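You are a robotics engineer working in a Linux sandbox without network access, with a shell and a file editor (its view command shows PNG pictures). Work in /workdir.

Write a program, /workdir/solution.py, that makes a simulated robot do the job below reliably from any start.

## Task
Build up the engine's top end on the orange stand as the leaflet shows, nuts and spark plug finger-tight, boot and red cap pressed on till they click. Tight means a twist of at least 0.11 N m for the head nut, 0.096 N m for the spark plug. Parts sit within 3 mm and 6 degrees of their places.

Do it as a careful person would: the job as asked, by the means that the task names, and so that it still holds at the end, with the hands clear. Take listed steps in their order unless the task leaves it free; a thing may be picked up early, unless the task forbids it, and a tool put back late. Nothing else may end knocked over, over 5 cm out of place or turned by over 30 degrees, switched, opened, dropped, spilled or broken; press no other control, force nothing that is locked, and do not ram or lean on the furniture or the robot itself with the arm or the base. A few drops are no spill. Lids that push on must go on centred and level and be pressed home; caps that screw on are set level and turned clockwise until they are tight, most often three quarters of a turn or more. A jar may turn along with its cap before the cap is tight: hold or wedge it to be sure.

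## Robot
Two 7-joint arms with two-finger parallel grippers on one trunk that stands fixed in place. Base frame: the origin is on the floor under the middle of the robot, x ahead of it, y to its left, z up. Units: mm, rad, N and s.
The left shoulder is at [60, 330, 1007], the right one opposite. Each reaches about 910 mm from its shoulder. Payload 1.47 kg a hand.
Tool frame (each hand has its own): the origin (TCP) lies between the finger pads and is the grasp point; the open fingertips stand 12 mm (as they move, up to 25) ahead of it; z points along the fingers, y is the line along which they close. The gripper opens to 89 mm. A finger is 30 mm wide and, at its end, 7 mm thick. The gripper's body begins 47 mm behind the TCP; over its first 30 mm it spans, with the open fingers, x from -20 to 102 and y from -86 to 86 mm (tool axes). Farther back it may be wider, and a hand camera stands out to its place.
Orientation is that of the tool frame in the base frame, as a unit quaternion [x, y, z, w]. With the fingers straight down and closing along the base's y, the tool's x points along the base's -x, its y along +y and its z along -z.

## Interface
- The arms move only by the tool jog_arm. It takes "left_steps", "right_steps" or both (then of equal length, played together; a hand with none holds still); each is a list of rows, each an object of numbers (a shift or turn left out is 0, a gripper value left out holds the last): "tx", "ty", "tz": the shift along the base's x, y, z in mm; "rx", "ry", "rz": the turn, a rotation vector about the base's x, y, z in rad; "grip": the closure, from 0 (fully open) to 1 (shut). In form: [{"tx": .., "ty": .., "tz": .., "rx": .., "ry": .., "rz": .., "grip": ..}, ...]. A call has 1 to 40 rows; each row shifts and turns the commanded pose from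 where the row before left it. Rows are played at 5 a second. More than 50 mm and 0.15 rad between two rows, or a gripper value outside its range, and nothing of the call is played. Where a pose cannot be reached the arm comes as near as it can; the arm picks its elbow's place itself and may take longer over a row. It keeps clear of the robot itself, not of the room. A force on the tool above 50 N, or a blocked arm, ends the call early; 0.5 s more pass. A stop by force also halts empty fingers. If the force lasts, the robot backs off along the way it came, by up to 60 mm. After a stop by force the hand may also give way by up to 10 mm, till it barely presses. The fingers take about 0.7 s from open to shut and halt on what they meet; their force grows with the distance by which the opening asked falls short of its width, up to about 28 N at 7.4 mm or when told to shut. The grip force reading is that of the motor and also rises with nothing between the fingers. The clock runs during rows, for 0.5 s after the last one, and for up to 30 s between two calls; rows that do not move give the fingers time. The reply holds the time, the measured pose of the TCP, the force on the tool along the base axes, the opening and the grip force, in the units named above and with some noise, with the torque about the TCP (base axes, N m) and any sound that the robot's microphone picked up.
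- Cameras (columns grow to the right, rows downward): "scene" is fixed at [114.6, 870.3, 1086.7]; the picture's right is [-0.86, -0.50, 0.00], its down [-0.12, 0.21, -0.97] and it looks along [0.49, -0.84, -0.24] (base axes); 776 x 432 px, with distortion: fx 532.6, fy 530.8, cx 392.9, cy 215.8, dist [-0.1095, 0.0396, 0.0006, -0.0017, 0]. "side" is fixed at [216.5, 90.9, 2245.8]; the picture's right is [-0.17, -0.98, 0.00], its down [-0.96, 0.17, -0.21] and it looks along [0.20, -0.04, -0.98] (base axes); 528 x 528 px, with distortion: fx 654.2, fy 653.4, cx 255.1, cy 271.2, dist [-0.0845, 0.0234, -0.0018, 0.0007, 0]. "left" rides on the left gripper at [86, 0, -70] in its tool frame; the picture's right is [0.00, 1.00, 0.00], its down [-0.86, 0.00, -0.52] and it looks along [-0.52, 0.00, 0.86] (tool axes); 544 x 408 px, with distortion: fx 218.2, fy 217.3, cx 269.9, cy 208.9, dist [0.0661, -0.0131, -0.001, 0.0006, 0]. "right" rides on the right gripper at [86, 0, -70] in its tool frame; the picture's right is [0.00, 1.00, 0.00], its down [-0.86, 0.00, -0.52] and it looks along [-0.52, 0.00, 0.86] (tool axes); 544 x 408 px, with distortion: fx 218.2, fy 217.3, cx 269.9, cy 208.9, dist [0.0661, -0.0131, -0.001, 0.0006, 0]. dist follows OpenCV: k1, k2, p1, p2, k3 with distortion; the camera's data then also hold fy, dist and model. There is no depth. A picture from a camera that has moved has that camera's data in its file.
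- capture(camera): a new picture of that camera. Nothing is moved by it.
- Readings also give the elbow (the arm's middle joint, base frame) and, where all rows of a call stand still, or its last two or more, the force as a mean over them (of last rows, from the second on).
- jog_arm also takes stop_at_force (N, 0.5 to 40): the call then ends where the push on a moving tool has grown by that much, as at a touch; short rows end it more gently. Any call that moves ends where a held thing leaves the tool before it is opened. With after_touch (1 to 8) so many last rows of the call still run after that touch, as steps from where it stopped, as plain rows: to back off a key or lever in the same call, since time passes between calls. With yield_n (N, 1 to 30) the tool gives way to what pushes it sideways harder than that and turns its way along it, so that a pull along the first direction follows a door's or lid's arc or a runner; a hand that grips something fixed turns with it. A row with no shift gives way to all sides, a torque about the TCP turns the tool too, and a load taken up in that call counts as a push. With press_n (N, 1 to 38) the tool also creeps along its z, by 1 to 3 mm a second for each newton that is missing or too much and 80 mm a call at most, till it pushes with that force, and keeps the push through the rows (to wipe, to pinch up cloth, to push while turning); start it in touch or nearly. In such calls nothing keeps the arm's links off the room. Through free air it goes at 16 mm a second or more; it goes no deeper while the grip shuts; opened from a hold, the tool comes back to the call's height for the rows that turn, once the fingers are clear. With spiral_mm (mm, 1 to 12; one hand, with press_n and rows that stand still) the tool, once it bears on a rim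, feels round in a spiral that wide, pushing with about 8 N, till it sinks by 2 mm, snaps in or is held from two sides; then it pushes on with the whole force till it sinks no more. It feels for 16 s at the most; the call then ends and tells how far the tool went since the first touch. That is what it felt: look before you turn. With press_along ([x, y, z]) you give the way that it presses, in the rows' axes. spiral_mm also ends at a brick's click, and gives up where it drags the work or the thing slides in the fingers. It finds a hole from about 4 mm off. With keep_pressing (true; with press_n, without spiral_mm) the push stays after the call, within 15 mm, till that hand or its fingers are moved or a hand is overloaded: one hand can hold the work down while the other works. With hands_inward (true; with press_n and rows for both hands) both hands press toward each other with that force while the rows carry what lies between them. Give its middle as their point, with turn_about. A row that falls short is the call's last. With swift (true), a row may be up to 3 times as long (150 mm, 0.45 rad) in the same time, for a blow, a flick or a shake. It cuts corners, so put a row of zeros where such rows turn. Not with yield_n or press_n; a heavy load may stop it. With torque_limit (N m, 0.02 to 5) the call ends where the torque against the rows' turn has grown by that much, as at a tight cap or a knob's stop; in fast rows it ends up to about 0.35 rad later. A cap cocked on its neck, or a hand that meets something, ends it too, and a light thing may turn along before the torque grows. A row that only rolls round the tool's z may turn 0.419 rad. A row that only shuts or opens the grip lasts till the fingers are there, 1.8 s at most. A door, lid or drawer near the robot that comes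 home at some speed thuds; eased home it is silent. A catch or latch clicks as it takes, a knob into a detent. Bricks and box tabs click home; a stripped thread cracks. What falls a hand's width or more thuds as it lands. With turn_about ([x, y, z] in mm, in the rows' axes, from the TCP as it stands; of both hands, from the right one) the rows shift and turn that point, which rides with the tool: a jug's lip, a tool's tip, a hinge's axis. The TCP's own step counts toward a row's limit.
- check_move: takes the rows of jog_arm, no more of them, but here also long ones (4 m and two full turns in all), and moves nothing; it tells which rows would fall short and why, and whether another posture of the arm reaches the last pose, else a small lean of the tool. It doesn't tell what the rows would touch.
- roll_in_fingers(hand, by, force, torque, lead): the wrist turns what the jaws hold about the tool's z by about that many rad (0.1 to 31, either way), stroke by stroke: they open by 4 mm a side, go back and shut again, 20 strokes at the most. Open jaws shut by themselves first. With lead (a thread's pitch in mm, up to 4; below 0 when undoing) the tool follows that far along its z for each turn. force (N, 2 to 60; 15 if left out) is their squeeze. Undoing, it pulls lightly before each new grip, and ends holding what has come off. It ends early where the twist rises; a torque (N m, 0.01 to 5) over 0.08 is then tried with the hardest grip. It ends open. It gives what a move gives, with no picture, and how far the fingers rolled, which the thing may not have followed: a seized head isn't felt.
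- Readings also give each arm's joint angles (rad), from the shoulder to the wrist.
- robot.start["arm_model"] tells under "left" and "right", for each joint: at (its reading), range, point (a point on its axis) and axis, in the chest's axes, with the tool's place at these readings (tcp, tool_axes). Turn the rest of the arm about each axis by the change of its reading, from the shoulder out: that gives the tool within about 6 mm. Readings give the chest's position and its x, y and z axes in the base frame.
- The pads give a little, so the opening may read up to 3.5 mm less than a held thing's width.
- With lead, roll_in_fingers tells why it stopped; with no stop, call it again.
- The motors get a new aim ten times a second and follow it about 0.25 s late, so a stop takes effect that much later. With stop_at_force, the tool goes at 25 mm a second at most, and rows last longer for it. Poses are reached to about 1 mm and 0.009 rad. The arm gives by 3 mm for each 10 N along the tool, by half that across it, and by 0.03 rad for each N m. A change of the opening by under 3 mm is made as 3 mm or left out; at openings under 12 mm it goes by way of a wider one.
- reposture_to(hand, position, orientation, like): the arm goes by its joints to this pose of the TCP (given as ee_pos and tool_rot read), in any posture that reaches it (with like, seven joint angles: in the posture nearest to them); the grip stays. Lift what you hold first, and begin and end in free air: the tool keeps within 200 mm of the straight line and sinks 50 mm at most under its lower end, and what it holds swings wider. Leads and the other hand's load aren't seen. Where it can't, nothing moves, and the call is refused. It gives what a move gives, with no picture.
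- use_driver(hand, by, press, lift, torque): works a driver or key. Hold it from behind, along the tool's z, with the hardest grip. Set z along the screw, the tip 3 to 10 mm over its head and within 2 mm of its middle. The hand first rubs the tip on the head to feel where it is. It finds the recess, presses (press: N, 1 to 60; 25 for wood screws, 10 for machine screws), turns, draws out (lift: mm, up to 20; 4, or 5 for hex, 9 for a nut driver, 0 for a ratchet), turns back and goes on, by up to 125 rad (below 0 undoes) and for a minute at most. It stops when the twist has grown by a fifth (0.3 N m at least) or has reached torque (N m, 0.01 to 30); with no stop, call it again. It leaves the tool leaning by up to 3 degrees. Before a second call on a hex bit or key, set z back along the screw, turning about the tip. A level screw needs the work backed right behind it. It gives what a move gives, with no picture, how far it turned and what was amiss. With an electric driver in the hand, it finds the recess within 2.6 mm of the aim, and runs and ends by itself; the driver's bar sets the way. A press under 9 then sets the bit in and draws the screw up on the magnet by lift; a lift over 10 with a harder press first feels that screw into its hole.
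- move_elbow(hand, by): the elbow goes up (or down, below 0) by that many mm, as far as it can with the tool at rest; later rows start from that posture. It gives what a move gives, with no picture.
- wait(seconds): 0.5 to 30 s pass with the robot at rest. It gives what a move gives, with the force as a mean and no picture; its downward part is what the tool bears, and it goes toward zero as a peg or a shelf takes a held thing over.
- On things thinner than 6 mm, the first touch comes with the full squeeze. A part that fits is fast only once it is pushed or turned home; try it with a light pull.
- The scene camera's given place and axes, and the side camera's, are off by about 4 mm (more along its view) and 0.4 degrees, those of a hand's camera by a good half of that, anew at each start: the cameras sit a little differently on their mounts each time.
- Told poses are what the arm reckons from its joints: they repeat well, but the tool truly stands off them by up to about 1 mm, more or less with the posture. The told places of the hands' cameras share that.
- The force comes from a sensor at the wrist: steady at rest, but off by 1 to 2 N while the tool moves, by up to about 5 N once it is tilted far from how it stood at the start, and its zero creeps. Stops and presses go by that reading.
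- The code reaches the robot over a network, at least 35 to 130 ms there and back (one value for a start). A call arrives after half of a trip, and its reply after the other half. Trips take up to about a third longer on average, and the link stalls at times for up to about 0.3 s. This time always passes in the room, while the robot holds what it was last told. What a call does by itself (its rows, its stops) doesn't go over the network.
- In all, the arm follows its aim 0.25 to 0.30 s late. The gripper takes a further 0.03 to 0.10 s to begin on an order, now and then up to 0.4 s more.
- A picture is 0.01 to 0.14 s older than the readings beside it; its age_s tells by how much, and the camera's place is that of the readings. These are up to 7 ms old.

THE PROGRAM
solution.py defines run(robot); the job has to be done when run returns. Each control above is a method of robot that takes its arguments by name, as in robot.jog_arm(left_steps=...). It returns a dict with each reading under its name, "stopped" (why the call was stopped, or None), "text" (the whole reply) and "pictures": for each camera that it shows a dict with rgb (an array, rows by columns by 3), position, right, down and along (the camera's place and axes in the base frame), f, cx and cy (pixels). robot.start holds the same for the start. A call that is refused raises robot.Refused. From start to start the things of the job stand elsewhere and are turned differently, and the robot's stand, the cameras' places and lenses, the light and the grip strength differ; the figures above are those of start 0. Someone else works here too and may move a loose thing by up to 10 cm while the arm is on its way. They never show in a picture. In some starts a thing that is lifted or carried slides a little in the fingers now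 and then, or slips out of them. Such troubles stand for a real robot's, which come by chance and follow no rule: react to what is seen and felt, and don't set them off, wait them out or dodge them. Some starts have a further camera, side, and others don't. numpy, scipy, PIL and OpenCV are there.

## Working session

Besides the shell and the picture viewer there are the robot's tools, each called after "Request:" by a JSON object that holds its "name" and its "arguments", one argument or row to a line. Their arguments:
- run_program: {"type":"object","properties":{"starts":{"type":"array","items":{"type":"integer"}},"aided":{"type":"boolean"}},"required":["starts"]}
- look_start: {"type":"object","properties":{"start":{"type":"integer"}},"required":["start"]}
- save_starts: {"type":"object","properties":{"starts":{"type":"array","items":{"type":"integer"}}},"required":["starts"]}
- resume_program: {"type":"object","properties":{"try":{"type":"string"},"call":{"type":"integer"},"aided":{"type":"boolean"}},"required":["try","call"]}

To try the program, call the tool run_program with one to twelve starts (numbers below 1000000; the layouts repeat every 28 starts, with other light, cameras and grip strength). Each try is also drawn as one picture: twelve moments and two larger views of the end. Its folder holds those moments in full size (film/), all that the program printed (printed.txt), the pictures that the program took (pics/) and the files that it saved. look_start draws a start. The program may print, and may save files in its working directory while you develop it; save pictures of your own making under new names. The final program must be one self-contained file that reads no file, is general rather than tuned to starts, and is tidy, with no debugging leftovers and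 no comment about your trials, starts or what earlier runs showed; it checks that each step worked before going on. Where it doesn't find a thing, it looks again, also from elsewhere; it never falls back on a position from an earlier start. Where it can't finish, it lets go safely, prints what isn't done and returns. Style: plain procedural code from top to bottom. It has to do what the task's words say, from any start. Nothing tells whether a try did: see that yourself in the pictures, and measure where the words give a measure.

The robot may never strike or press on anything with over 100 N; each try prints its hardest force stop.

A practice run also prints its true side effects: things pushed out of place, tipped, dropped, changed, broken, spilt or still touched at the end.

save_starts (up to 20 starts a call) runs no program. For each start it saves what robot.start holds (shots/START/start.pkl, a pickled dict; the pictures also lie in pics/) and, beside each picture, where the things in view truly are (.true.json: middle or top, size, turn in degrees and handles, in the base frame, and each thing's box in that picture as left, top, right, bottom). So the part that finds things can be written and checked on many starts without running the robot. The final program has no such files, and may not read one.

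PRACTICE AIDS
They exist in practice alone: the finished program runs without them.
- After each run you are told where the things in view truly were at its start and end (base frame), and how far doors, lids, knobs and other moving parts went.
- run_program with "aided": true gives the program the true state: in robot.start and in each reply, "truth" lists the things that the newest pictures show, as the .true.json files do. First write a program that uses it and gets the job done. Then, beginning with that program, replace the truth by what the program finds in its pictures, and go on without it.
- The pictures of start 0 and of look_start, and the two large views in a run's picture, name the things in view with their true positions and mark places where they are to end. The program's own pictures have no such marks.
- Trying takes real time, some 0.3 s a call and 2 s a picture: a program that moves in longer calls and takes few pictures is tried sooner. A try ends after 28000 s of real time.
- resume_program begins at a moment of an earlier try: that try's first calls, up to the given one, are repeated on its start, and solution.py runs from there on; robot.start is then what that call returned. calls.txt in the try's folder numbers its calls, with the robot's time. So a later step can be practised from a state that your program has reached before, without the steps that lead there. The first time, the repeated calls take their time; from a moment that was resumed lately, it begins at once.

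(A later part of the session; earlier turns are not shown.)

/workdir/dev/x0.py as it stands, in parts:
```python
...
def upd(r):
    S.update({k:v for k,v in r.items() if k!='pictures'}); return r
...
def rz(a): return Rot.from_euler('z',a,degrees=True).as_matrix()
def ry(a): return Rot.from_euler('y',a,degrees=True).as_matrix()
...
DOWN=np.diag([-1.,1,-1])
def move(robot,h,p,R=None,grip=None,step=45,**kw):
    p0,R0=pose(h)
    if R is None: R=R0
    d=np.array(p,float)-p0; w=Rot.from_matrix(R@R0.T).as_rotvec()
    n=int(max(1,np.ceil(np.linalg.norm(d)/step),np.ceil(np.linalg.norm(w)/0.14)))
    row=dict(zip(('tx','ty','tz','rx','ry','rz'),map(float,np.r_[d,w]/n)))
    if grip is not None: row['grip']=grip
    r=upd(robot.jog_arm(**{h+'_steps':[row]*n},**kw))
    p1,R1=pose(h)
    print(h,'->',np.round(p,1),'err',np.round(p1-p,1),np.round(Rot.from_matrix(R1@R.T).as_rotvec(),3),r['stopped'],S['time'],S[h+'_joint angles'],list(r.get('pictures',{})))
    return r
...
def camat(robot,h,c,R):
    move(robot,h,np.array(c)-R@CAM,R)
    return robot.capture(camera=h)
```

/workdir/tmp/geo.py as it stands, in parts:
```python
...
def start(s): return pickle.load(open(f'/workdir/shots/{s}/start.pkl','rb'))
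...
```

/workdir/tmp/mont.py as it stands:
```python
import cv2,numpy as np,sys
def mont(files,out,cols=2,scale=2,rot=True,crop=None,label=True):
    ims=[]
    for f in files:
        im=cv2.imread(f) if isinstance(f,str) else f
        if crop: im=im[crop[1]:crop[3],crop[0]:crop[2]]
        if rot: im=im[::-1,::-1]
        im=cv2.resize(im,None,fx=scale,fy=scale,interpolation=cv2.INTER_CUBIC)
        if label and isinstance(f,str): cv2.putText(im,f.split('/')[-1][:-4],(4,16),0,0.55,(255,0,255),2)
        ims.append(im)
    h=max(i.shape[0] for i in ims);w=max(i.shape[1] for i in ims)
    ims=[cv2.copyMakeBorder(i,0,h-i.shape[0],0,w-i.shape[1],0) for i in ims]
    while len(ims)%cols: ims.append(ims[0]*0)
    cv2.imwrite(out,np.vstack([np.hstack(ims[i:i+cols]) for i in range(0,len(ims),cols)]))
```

View /workdir/tmp/a.png

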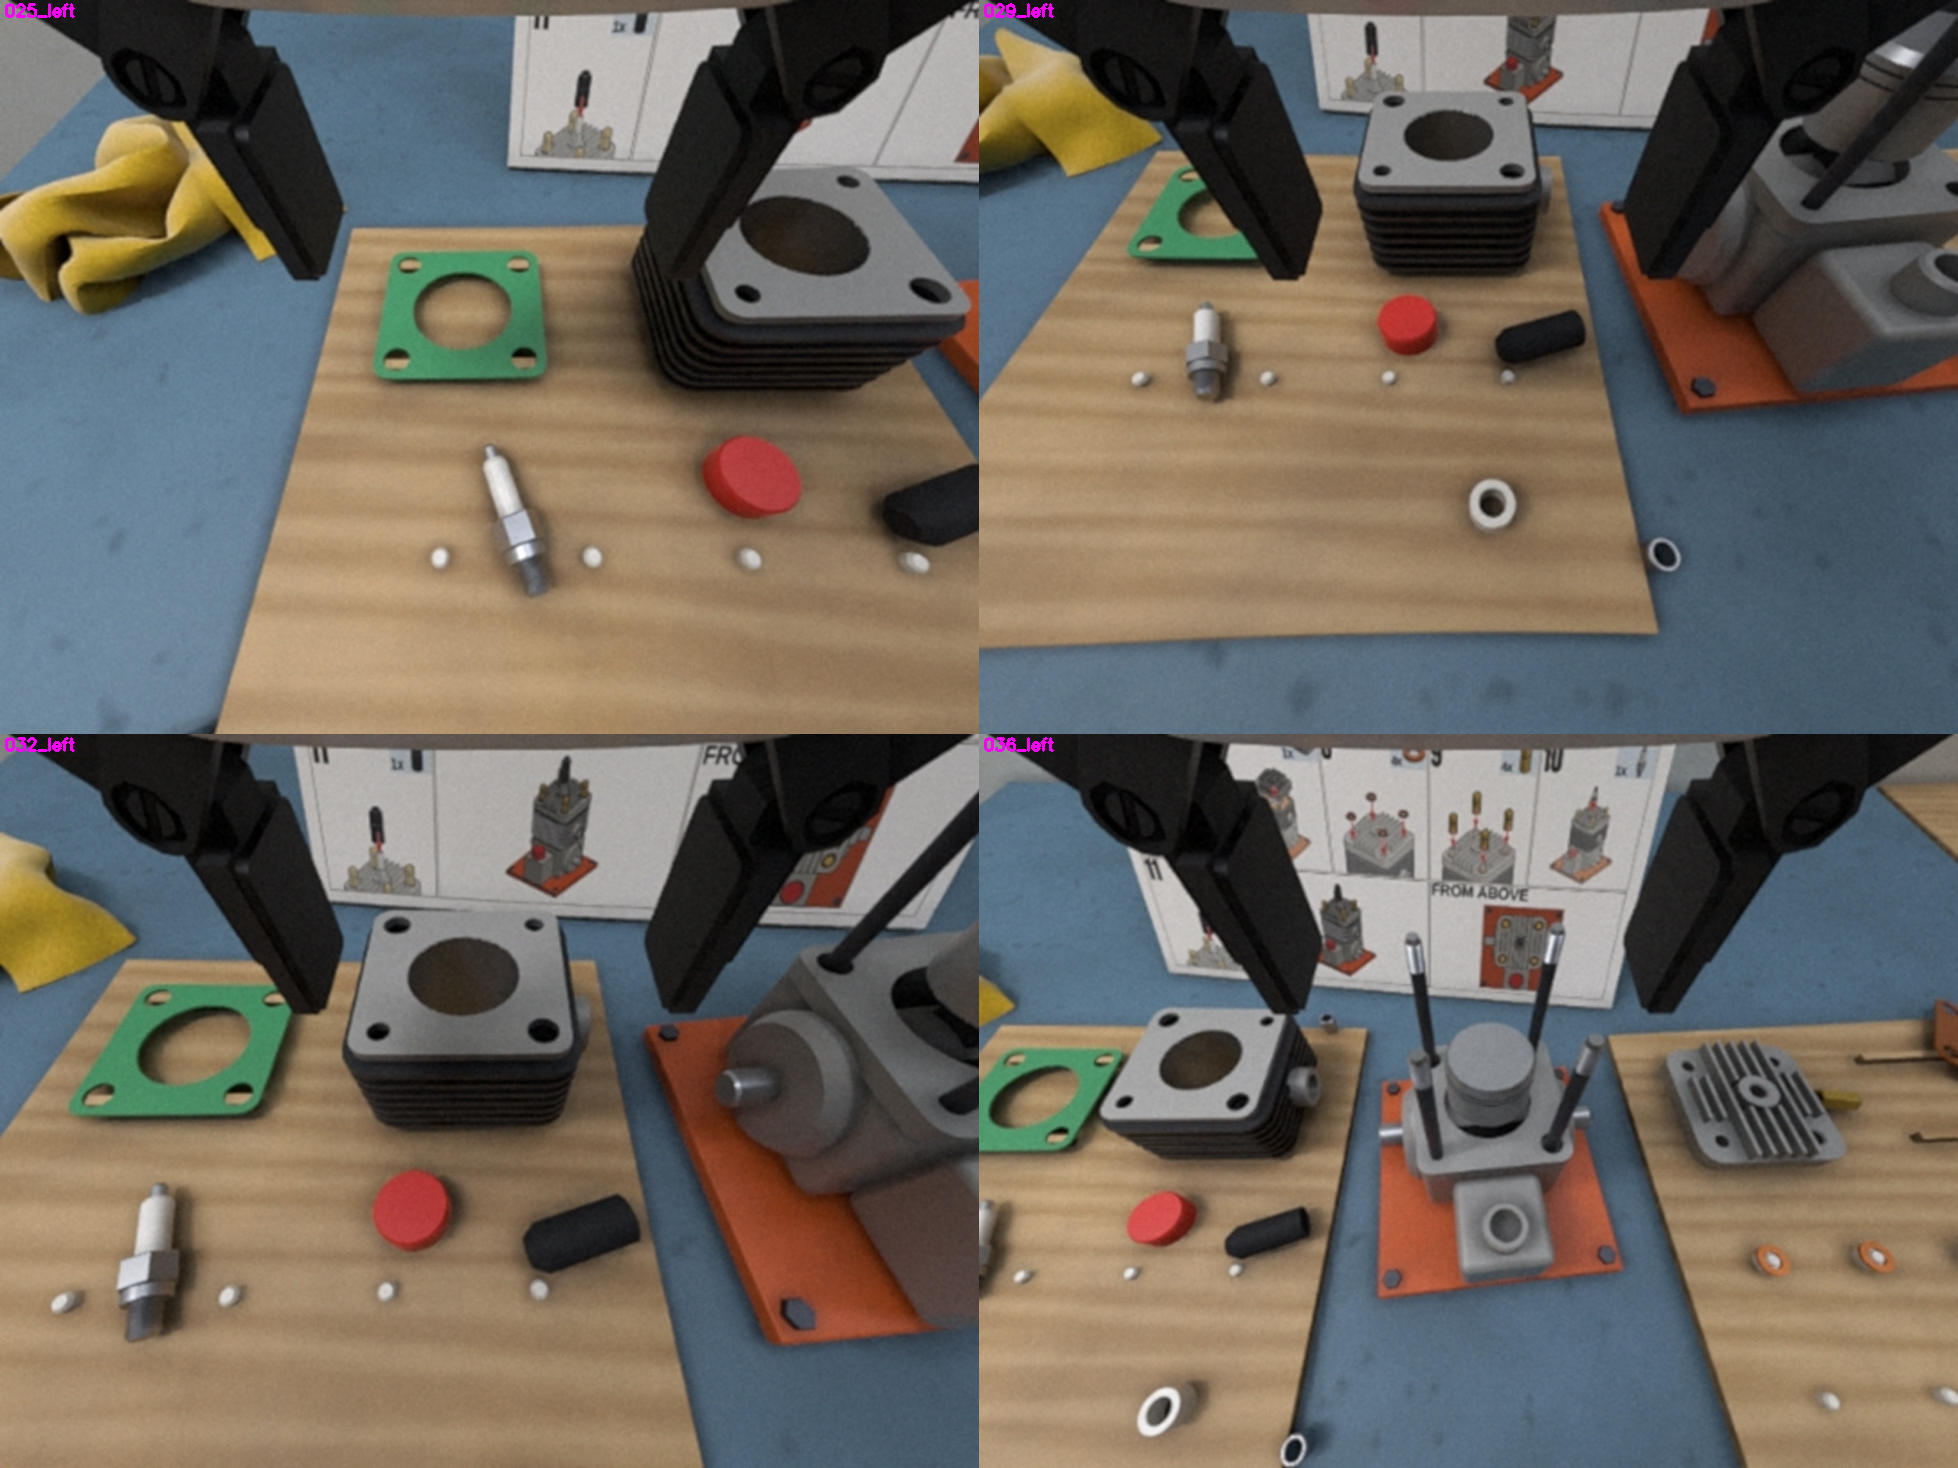

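View /workdir/tmp/b.png

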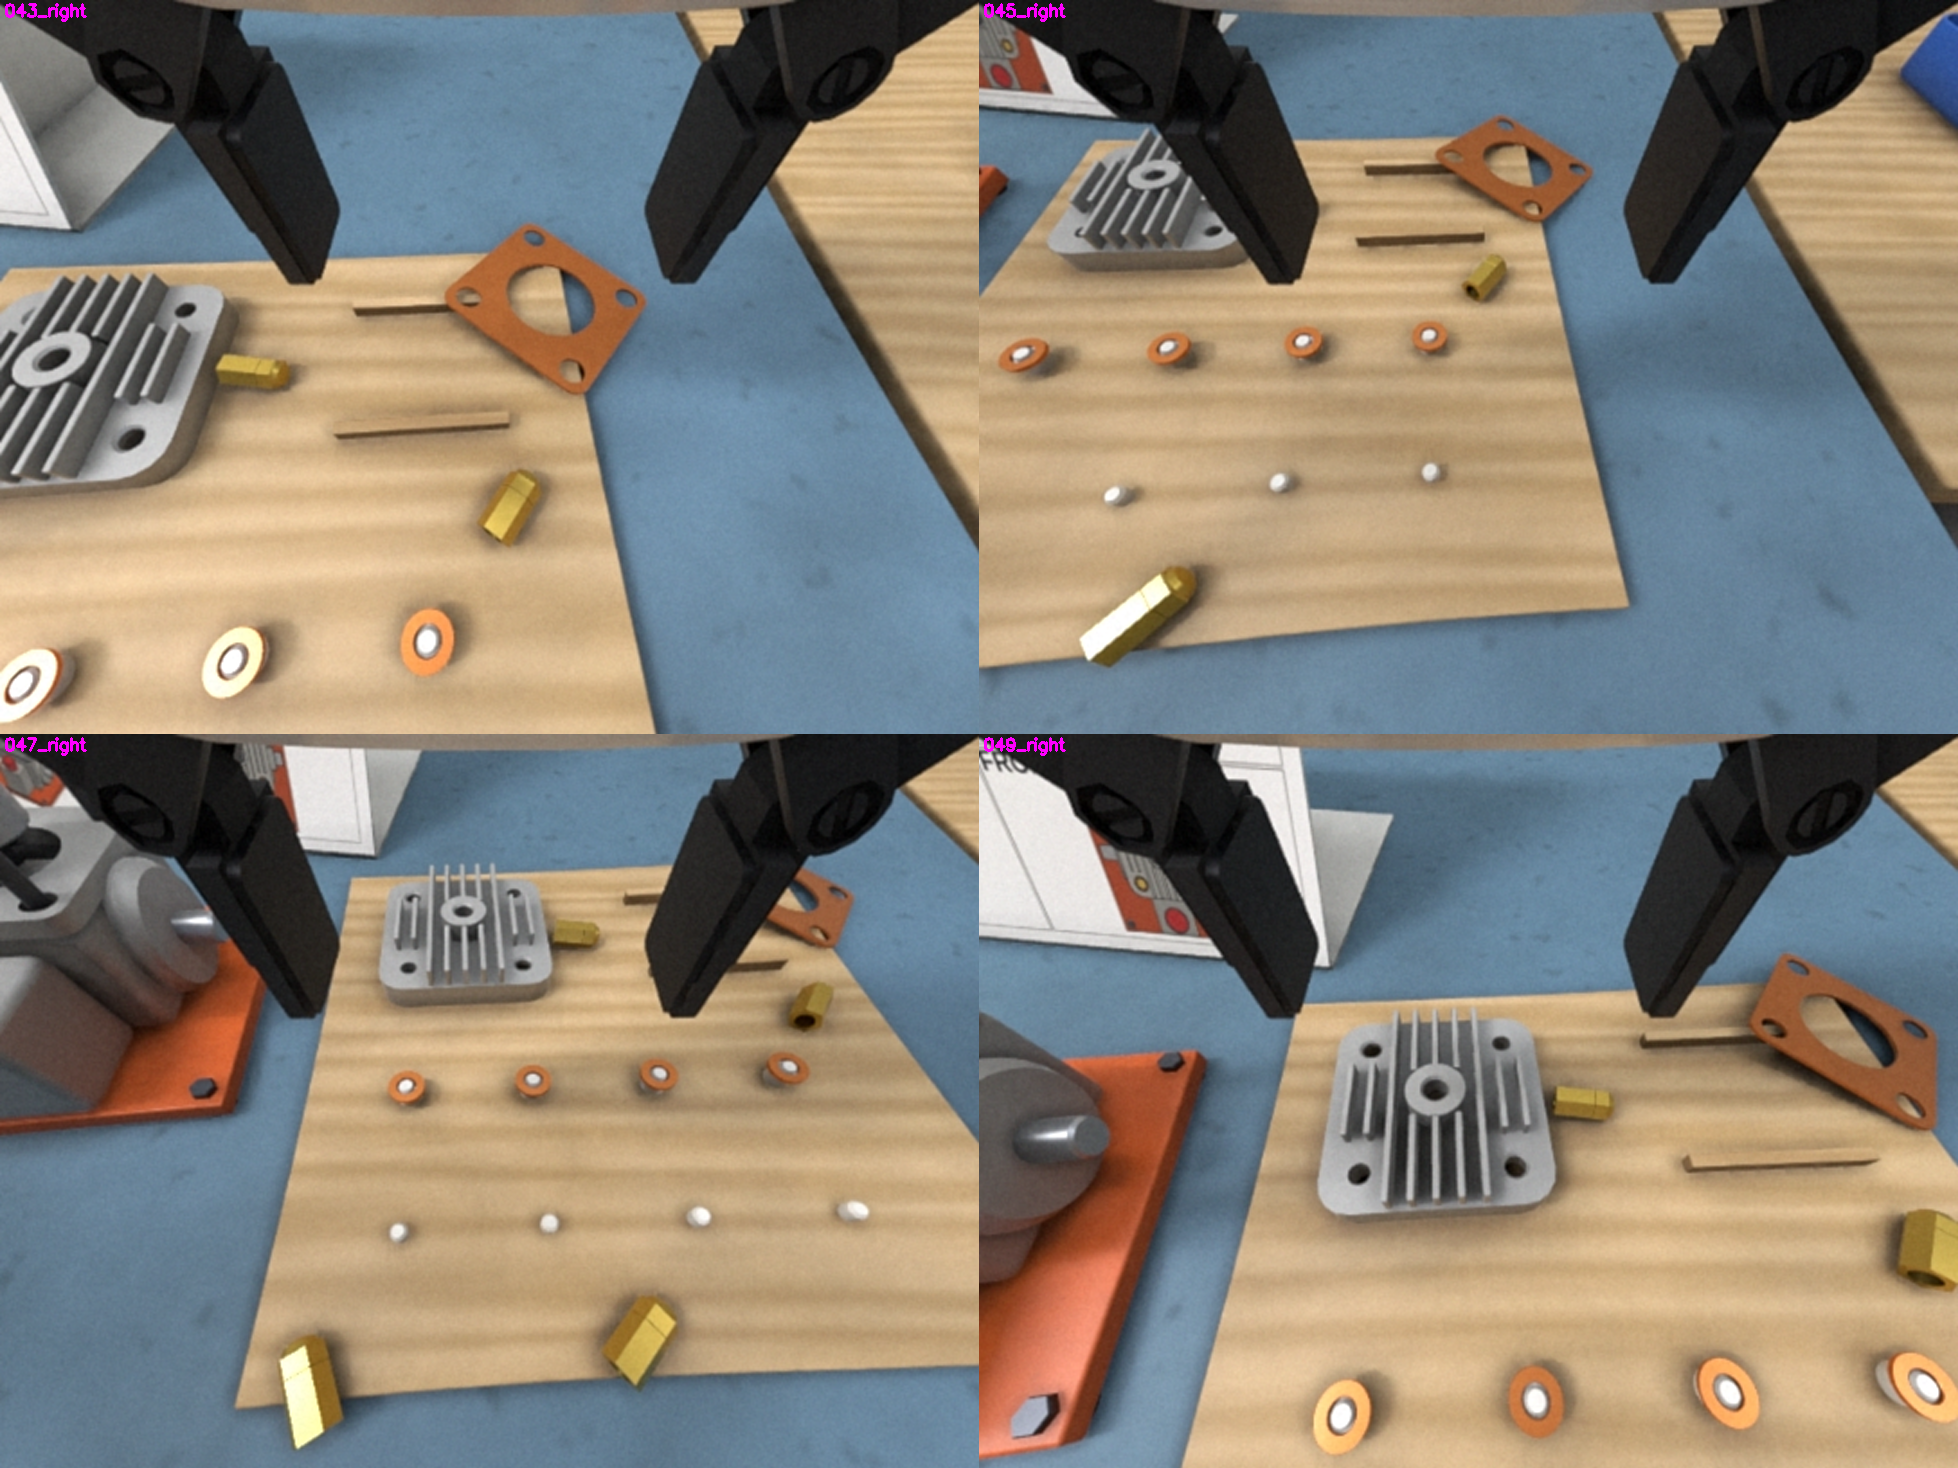

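```bash
cd /workdir; cat dev/x0.py > solution.py; cat >> solution.py <<'E'
import time
def run(robot):
    upd(robot.start)
    t0=time.time()
    move(robot,'right',[400,-350,1080],DOWN)
    # views of the crankcase
    c=np.array([678,-9,850.])
    for yaw,tilt,dist in ((-30,20,190),(-30,40,190),(0,30,170),(-60,30,170),(-90,30,170),(-30,50,200),(-30,0,200)):
        R=rz(yaw)@ry(-tilt)@DOWN
        al=R@np.array([-.52,0,.86])
        camat(robot,'left',c-al*dist+np.array([0,0,40]),R)
    print('t',time.time()-t0)
    R=rz(-20)@ry(-20)@DOWN
    move(robot,'left',[560,0,900],R,grip=1)
    move(robot,'left',[560,-15,790],R)
    robot.capture(camera='left')
    r=move(robot,'left',[600,-15,790],R,step=4,stop_at_force=15)
    print(r['text'])
    r=upd(robot.wait(seconds=0.5));print(r['text'])
    robot.capture(camera='left')
    move(robot,'left',[540,-15,790],R)
    move(robot,'left',[540,0,950],R)
    robot.capture(camera='scene')
    print('t',time.time()-t0)
E
```

```text
(no output)
```

Request:
{"name": "run_program", "arguments": {
  "starts": [0]
}}

```text
start 0: the program ran to its end; ended at 23 s after 24 calls; force stops 0; side effects: none; picture: runs/005_start0/film.png
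truly, at the start (base frame, mm): crankcase middle [663.0, -11.0, 823.0], turned -84.0 degrees; base gasket middle [715.0, 317.0, 758.0], turned -90.0 degrees; cylinder barrel middle [712.0, 166.0, 779.0], turned -90.0 degrees; hollow dowel middle [787.0, 122.0, 757.0], turned -152.0 degrees; hollow dowel middle [490.0, 400.0, 748.0], turned 176.0 degrees; hollow dowel middle [542.0, 400.0, 748.0], turned 127.0 degrees; hollow dowel middle [515.0, 86.0, 748.0], turned 27.0 degrees; head gasket middle [759.0, -412.0, 752.0], turned -36.0 degrees; cylinder head middle [709.0, -203.0, 762.0], turned -87.0 degrees; copper washer middle [600.0, -180.0, 758.0], turned -87.0 degrees; copper washer middle [604.0, -239.0, 758.0], turned -87.0 degrees; copper washer middle [607.0, -299.0, 758.0], turned -87.0 degrees; copper washer middle [611.0, -359.0, 758.0], turned -87.0 degrees; head nut middle [489.0, -161.0, 755.0], turned 118.0 degrees; head nut middle [653.0, -388.0, 755.0], turned 55.0 degrees; head nut middle [502.0, -272.0, 755.0], turned 45.0 degrees
truly, at the end (base frame, mm): crankcase middle [664.0, -11.0, 823.0], turned -84.0 degrees; base gasket middle [715.0, 317.0, 758.0], turned -90.0 degrees; cylinder barrel middle [712.0, 166.0, 779.0], turned -90.0 degrees; hollow dowel middle [787.0, 122.0, 757.0], turned -152.0 degrees; hollow dowel middle [490.0, 400.0, 748.0], turned 176.0 degrees; hollow dowel middle [542.0, 400.0, 748.0], turned 127.0 degrees; hollow dowel middle [515.0, 86.0, 748.0], turned 27.0 degrees; head gasket middle [759.0, -412.0, 752.0], turned -36.0 degrees; cylinder head middle [709.0, -203.0, 762.0], turned -87.0 degrees; copper washer middle [600.0, -180.0, 758.0], turned -87.0 degrees; copper washer middle [604.0, -239.0, 758.0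], turned -87.0 degrees; copper washer middle [607.0, -299.0, 758.0], turned -87.0 degrees; copper washer middle [611.0, -359.0, 758.0], turned -87.0 degrees; head nut middle [489.0, -161.0, 755.0], turned 118.0 degrees; head nut middle [653.0, -388.0, 755.0], turned 55.0 degrees; head nut middle [502.0, -272.0, 755.0], turned 45.0 degrees
 [-0.001 -0.006  0.004] None 16.1 [-0.506, 1.422, 1.756, 1.88, -1.679, 1.522, -2.098] []
left -> [560 -15 790] err [ 0.1 -0.4 -1. ] [0.002 0.002 0.002] None 17.6 [-0.464, 1.541, 1.559, 1.883, -1.855, 1.391, -2.039] []
left -> [600 -15 790] err [-35.   -0.4   0. ] [ 0.006  0.015 -0.004] stopped in row 5 (left hand): the force on the tool changed by as much as was asked; the commanded pose now lies on the row's line, as far along as the tool got 19.3 [-0.456, 1.531, 1.555, 1.857, -1.831, 1.381, -2.061] []
time: 19.3
left_ee_pos: [565.0, -15.4, 790.0]
left_tool_rot: [0.173, 0.971, -0.029, 0.163]
left_ft_force: [0.0, 0.1, 0.1]
left_moment: [-0.02, 0.01, -0.01]
left_opening: 0.0
left_gripper_force: 22.4
left_joint angles: [-0.456, 1.531, 1.555, 1.857, -1.831, 1.381, -2.061]
left_elbow: [346.0, 410.9, 1018.0]
right_ee_pos: [399.7, -350.3, 1079.7]
right_tool_rot: [0.0, 1.0, 0.0, 0.001]
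right_ft_force: [-0.3, -0.1, 0.0]
right_moment: [0.02, -0.05, 0.01]
right_opening: 88.8
right_gripper_force: 0.0
right_joint angles: [1.183, -0.829, -0.798, 2.122, -0.557, 1.653, -2.618]
right_elbow: [23.0, -521.0, 1232.2]
left joints allow a turn about the tool's z of: [1.047, -5.236]
chest position: [0.0, -0.2, 1006.9]
chest axes: [[1.0, 0.0, 0.0001], [0.0, 1.0, 0.0], [-0.0001, 0.0, 1.0]]
stopped in row 5 (left hand): the force on the tool changed by as much as was asked; the commanded pose now lies on the row's line, as far along as the tool got
time: 20.5
left_ee_pos: [564.8, -15.4, 790.0]
left_tool_rot: [0.173, 0.97, -0.03, 0.17]
left_ft_force: [0.0, 0.0, 0.0]
left_mean force: [0.09, -0.02, -0.04]
left_moment: [0.0, 0.01, 0.0]
left_opening: 0.0
left_gripper_force: 22.8
left_joint angles: [-0.461, 1.529, 1.552, 1.868, -1.843, 1.374, -2.053]
left_elbow: [346.1, 413.1, 1017.9]
right_ee_pos: [399.7, -350.3, 1079.7]
right_tool_rot: [0.0, 1.0, 0.0, 0.001]
right_ft_force: [-0.2, 0.0, 0.1]
right_mean force: [-0.21, 0.03, -0.04]
right_moment: [0.0, -0.04, 0.0]
right_opening: 88.8
right_gripper_force: 0.0
right_joint angles: [1.183, -0.829, -0.798, 2.122, -0.559, 1.653, -2.618]
right_elbow: [23.0, -521.0, 1232.2]
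chest position: [0.0, -0.2, 1006.9]
chest axes: [[1.0, 0.0, 0.0], [0.0, 1.0, 0.0], [0.0, 0.0, 1.0]]
left -> [540 -15 790] err [0.2 0.2 0.1] [-0.     0.     0.004] None 21.5 [-0.489, 1.524, 1.553, 1.953, -1.852, 1.389, -1.99] []
left -> [540   0 950] err [-1.2  0.2  0.1] [ 0.004  0.001 -0.005] None 23.0 [-0.503, 1.353, 1.845, 1.883, -1.58, 1.592, -2.091] []
t 42.358426094055176
```

```bash
cd /workdir; cat runs/005*/printed.txt | grep -v "^right\|^chest\|elbow"
```

```text
left -> [639.9  13.  973.4] err [-0.4 -0.2 -0.8] [0.    0.004 0.004] None 3.5 [0.23, 0.419, 0.323, 1.611, -0.175, 0.789, -3.056] []
left -> [617.5  25.9 953.3] err [0.3 0.1 1. ] [ 0.001 -0.002 -0.001] None 5.0 [0.117, 0.257, 0.361, 2.101, -0.325, 0.105, -2.923] []
left -> [637.8  -9.  954.8] err [ 0.8  0.3 -0.8] [ 0.005 -0.003 -0.003] None 6.6 [0.536, 0.417, 0.065, 1.691, -0.529, 0.653, -2.194] []
left -> [657.9  25.8 954.8] err [-1.7 -1.9  2.2] [-0.008 -0.001  0.041] None 9.1 [-0.55, 1.536, 1.855, 1.614, -1.557, 1.323, -3.07] []
left -> [678.   31.2 954.8] err [-21.9  -7.6   0.2] [-0.003  0.001  0.573] None 10.1 [-0.548, 1.532, 1.85, 1.614, -1.56, 1.326, -3.06] []
left -> [600.3  35.9 941.8] err [0.1 0.2 0.4] [-0.002  0.005 -0.001] None 11.9 [-0.834, 1.581, 1.735, 2.183, -2.154, 1.134, -2.203] []
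left -> [662.4   0.  992. ] err [-2.5 -0.4 -2.2] [-0.011 -0.02  -0.003] None 14.3 [0.209, 1.225, 1.67, 0.525, -1.48, 1.895, -2.902] []
t 26.11216425895691
left -> [560   0 900] err [1.  1.3 0.6] [-0.001 -0.006  0.004] None 16.1 [-0.506, 1.422, 1.756, 1.88, -1.679, 1.522, -2.098] []
left -> [560 -15 790] err [ 0.1 -0.4 -1. ] [0.002 0.002 0.002] None 17.6 [-0.464, 1.541, 1.559, 1.883, -1.855, 1.391, -2.039] []
left -> [600 -15 790] err [-35.   -0.4   0. ] [ 0.006  0.015 -0.004] stopped in row 5 (left hand): the force on the tool changed by as much as was asked; the commanded pose now lies on the row's line, as far along as the tool got 19.3 [-0.456, 1.531, 1.555, 1.857, -1.831, 1.381, -2.061] []
time: 19.3
left_ee_pos: [565.0, -15.4, 790.0]
left_tool_rot: [0.173, 0.971, -0.029, 0.163]
left_ft_force: [0.0, 0.1, 0.1]
left_moment: [-0.02, 0.01, -0.01]
left_opening: 0.0
left_gripper_force: 22.4
left_joint angles: [-0.456, 1.531, 1.555, 1.857, -1.831, 1.381, -2.061]
left joints allow a turn about the tool's z of: [1.047, -5.236]
stopped in row 5 (left hand): the force on the tool changed by as much as was asked; the commanded pose now lies on the row's line, as far along as the tool got
time: 20.5
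left_ee_pos: [564.8, -15.4, 790.0]
left_tool_rot: [0.173, 0.97, -0.03, 0.17]
left_ft_force: [0.0, 0.0, 0.0]
left_mean force: [0.09, -0.02, -0.04]
left_moment: [0.0, 0.01, 0.0]
left_opening: 0.0
left_gripper_force: 22.8
left_joint angles: [-0.461, 1.529, 1.552, 1.868, -1.843, 1.374, -2.053]
left -> [540 -15 790] err [0.2 0.2 0.1] [-0.     0.     0.004] None 21.5 [-0.489, 1.524, 1.553, 1.953, -1.852, 1.389, -1.99] []
left -> [540   0 950] err [-1.2  0.2  0.1] [ 0.004  0.001 -0.005] None 23.0 [-0.503, 1.353, 1.845, 1.883, -1.58, 1.592, -2.091] []
t 42.358426094055176
```

```bash
cd /workdir/tmp; ls ../runs/005_start0/pics/*png; python3 -c "
from mont import *
import glob
f=sorted(glob.glob('/workdir/runs/005_start0/pics/*left.png'))
mont([f[1],f[2],f[3],f[6]],'a.png',2,2.6,crop=(90,0,450,300))
"
```

```text
../runs/005_start0/pics/000_left.png
../runs/005_start0/pics/000_right.png
../runs/005_start0/pics/000_scene.png
../runs/005_start0/pics/000_side.png
../runs/005_start0/pics/003_left.png
../runs/005_start0/pics/005_left.png
../runs/005_start0/pics/008_left.png
../runs/005_start0/pics/010_left.png
../runs/005_start0/pics/013_left.png
../runs/005_start0/pics/015_left.png
../runs/005_start0/pics/017_left.png
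../runs/005_start0/pics/021_left.png
../runs/005_start0/pics/024_left.png
../runs/005_start0/pics/028_scene.png
```

View /workdir/tmp/a.png

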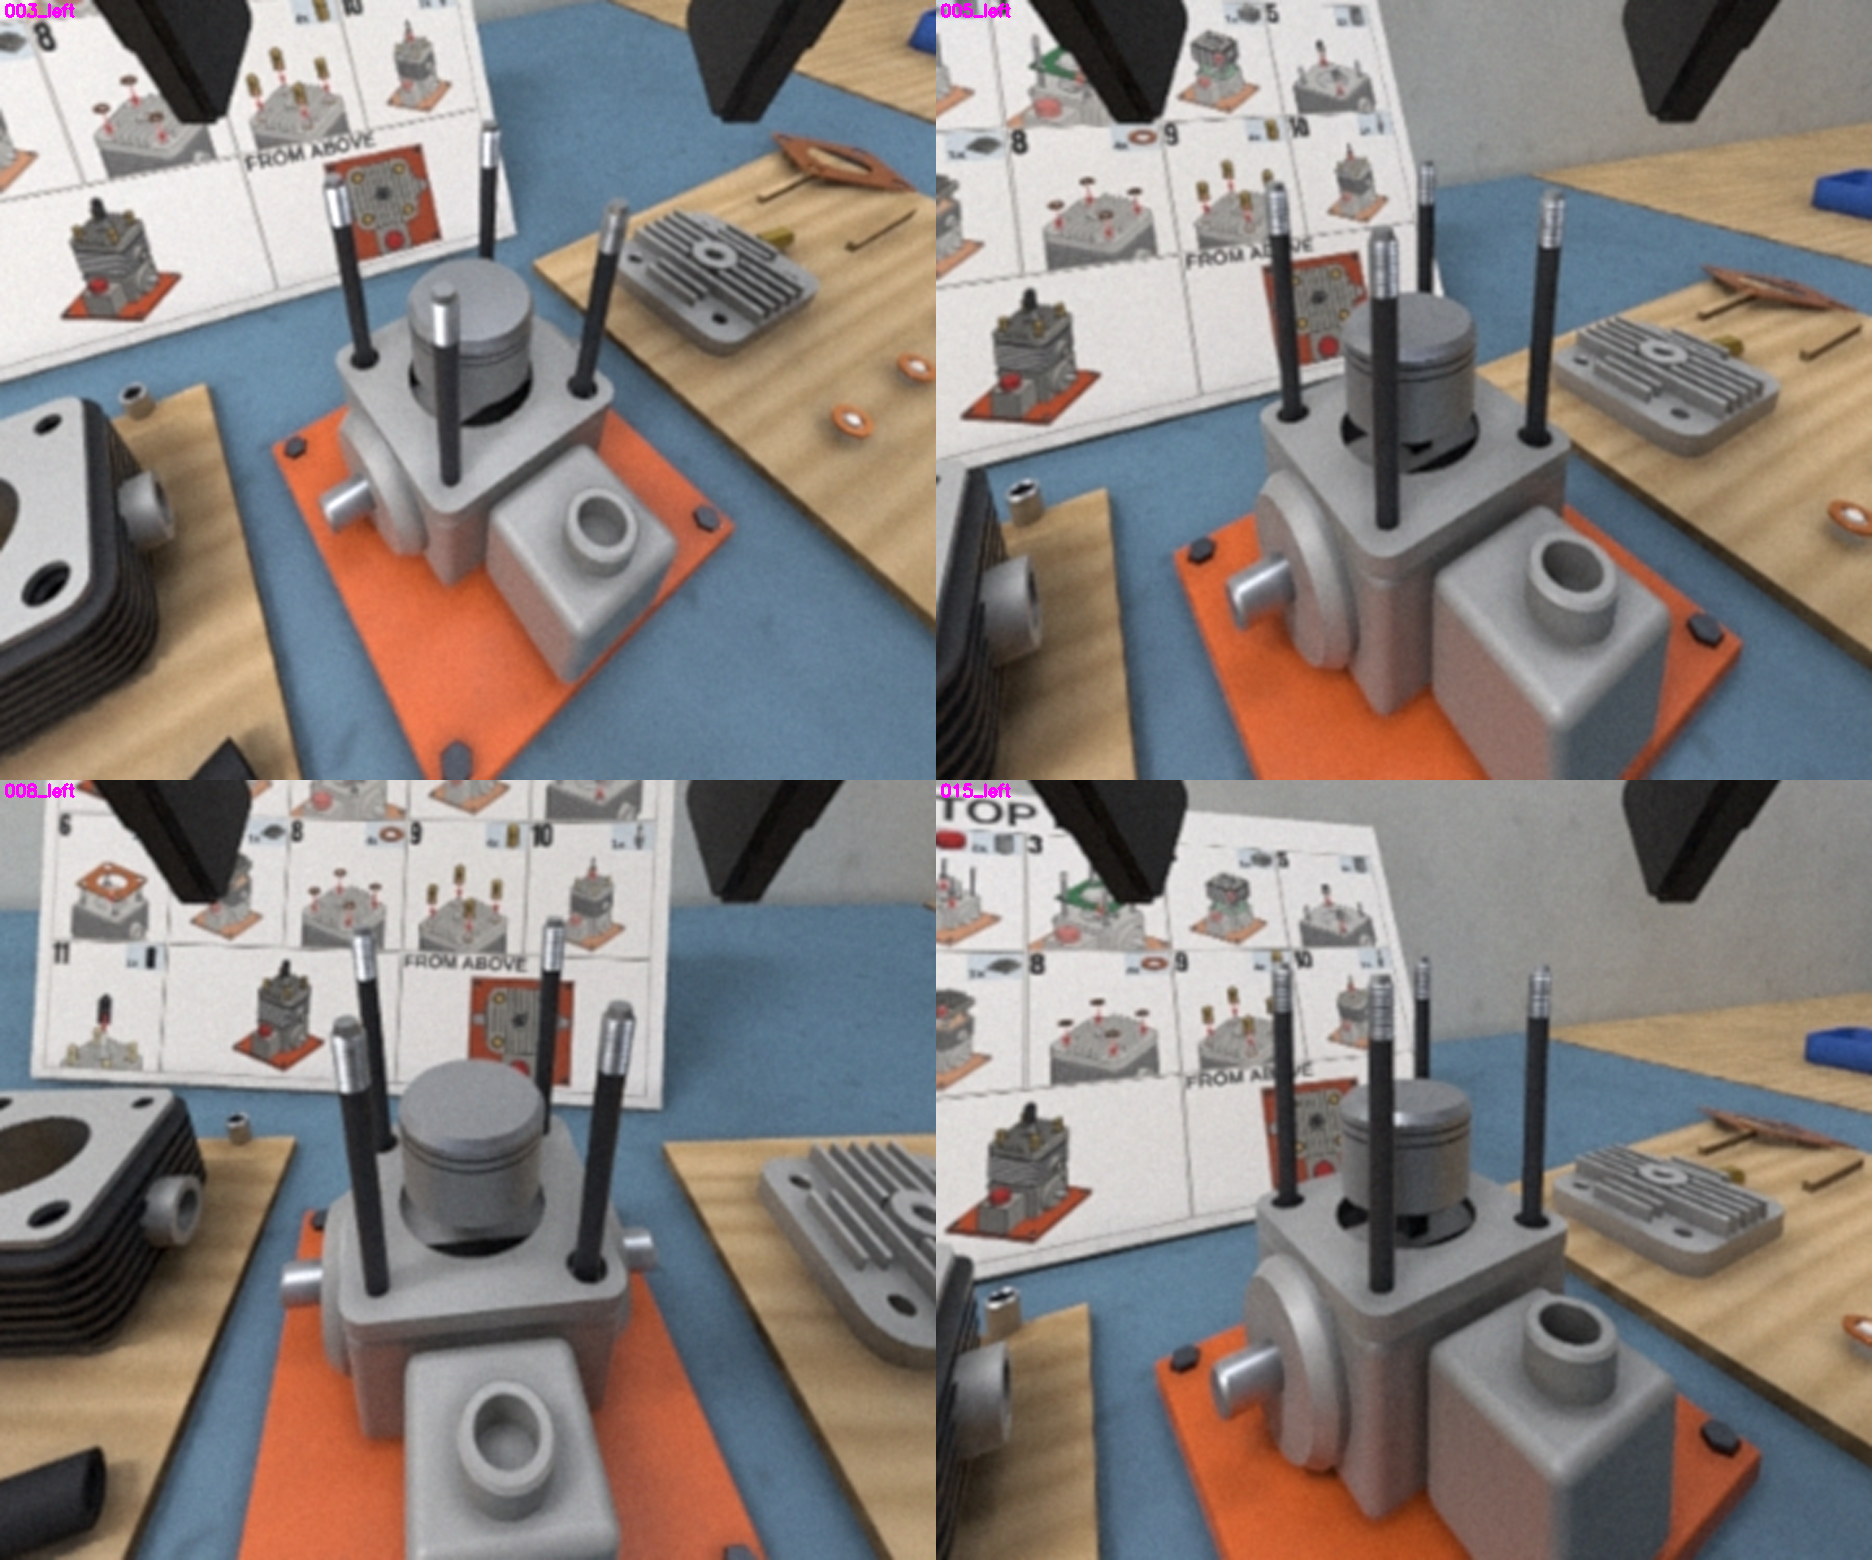

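```bash
cd /workdir; cat dev/x0.py > solution.py; cat >> solution.py <<'E'
import time
def run(robot):
    upd(robot.start)
    t0=time.time()
    c=[t for t in robot.start['truth'] if t['name']=='crankcase'][0]['centre']
    cx,cy=c[:2]
    move(robot,'right',[430,-330,1000],DOWN)
    for x,y,z in ((-190,0,1030),(-190,200,990),(-190,380,990),(-70,380,990),(-70,200,990),(-90,0,1030)):
        camat(robot,'left',[min(cx+x,650),cy+y,z],DOWN)
    # calibration views
    g=np.array([cx-70,cy+230,750.])
    for yaw,tilt in ((45,0),(100,0),(160,0),(180,25),(215,10),(130,30)):
        R=ry(-tilt)@rz(yaw)@DOWN
        al=R@np.array([-.2,0,.98])
        camat(robot,'left',g-al*190,R)
    move(robot,'left',[430,330,1000],rz(100)@DOWN)
    for x,y,z in ((-190,-190,990),(-190,-370,990),(-70,-370,990),(-70,-190,990)):
        camat(robot,'right',[min(cx+x,650),cy+y,z],DOWN)
    g=np.array([cx-70,cy-260,750.])
    for yaw,tilt in ((45,0),(100,0),(160,0),(180,25),(215,10),(130,30)):
        R=ry(-tilt)@rz(yaw)@DOWN
        al=R@np.array([-.2,0,.98])
        camat(robot,'right',g-al*190,R)
    print('t',time.time()-t0,file=open('time.txt','w'))
E
sed -i "s/^    print(h,'->'/    print(h,'->'/; s/list(r.get('pictures',{})))/file=open('log.txt','a'))/" solution.py
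```

```text
(no output)
```

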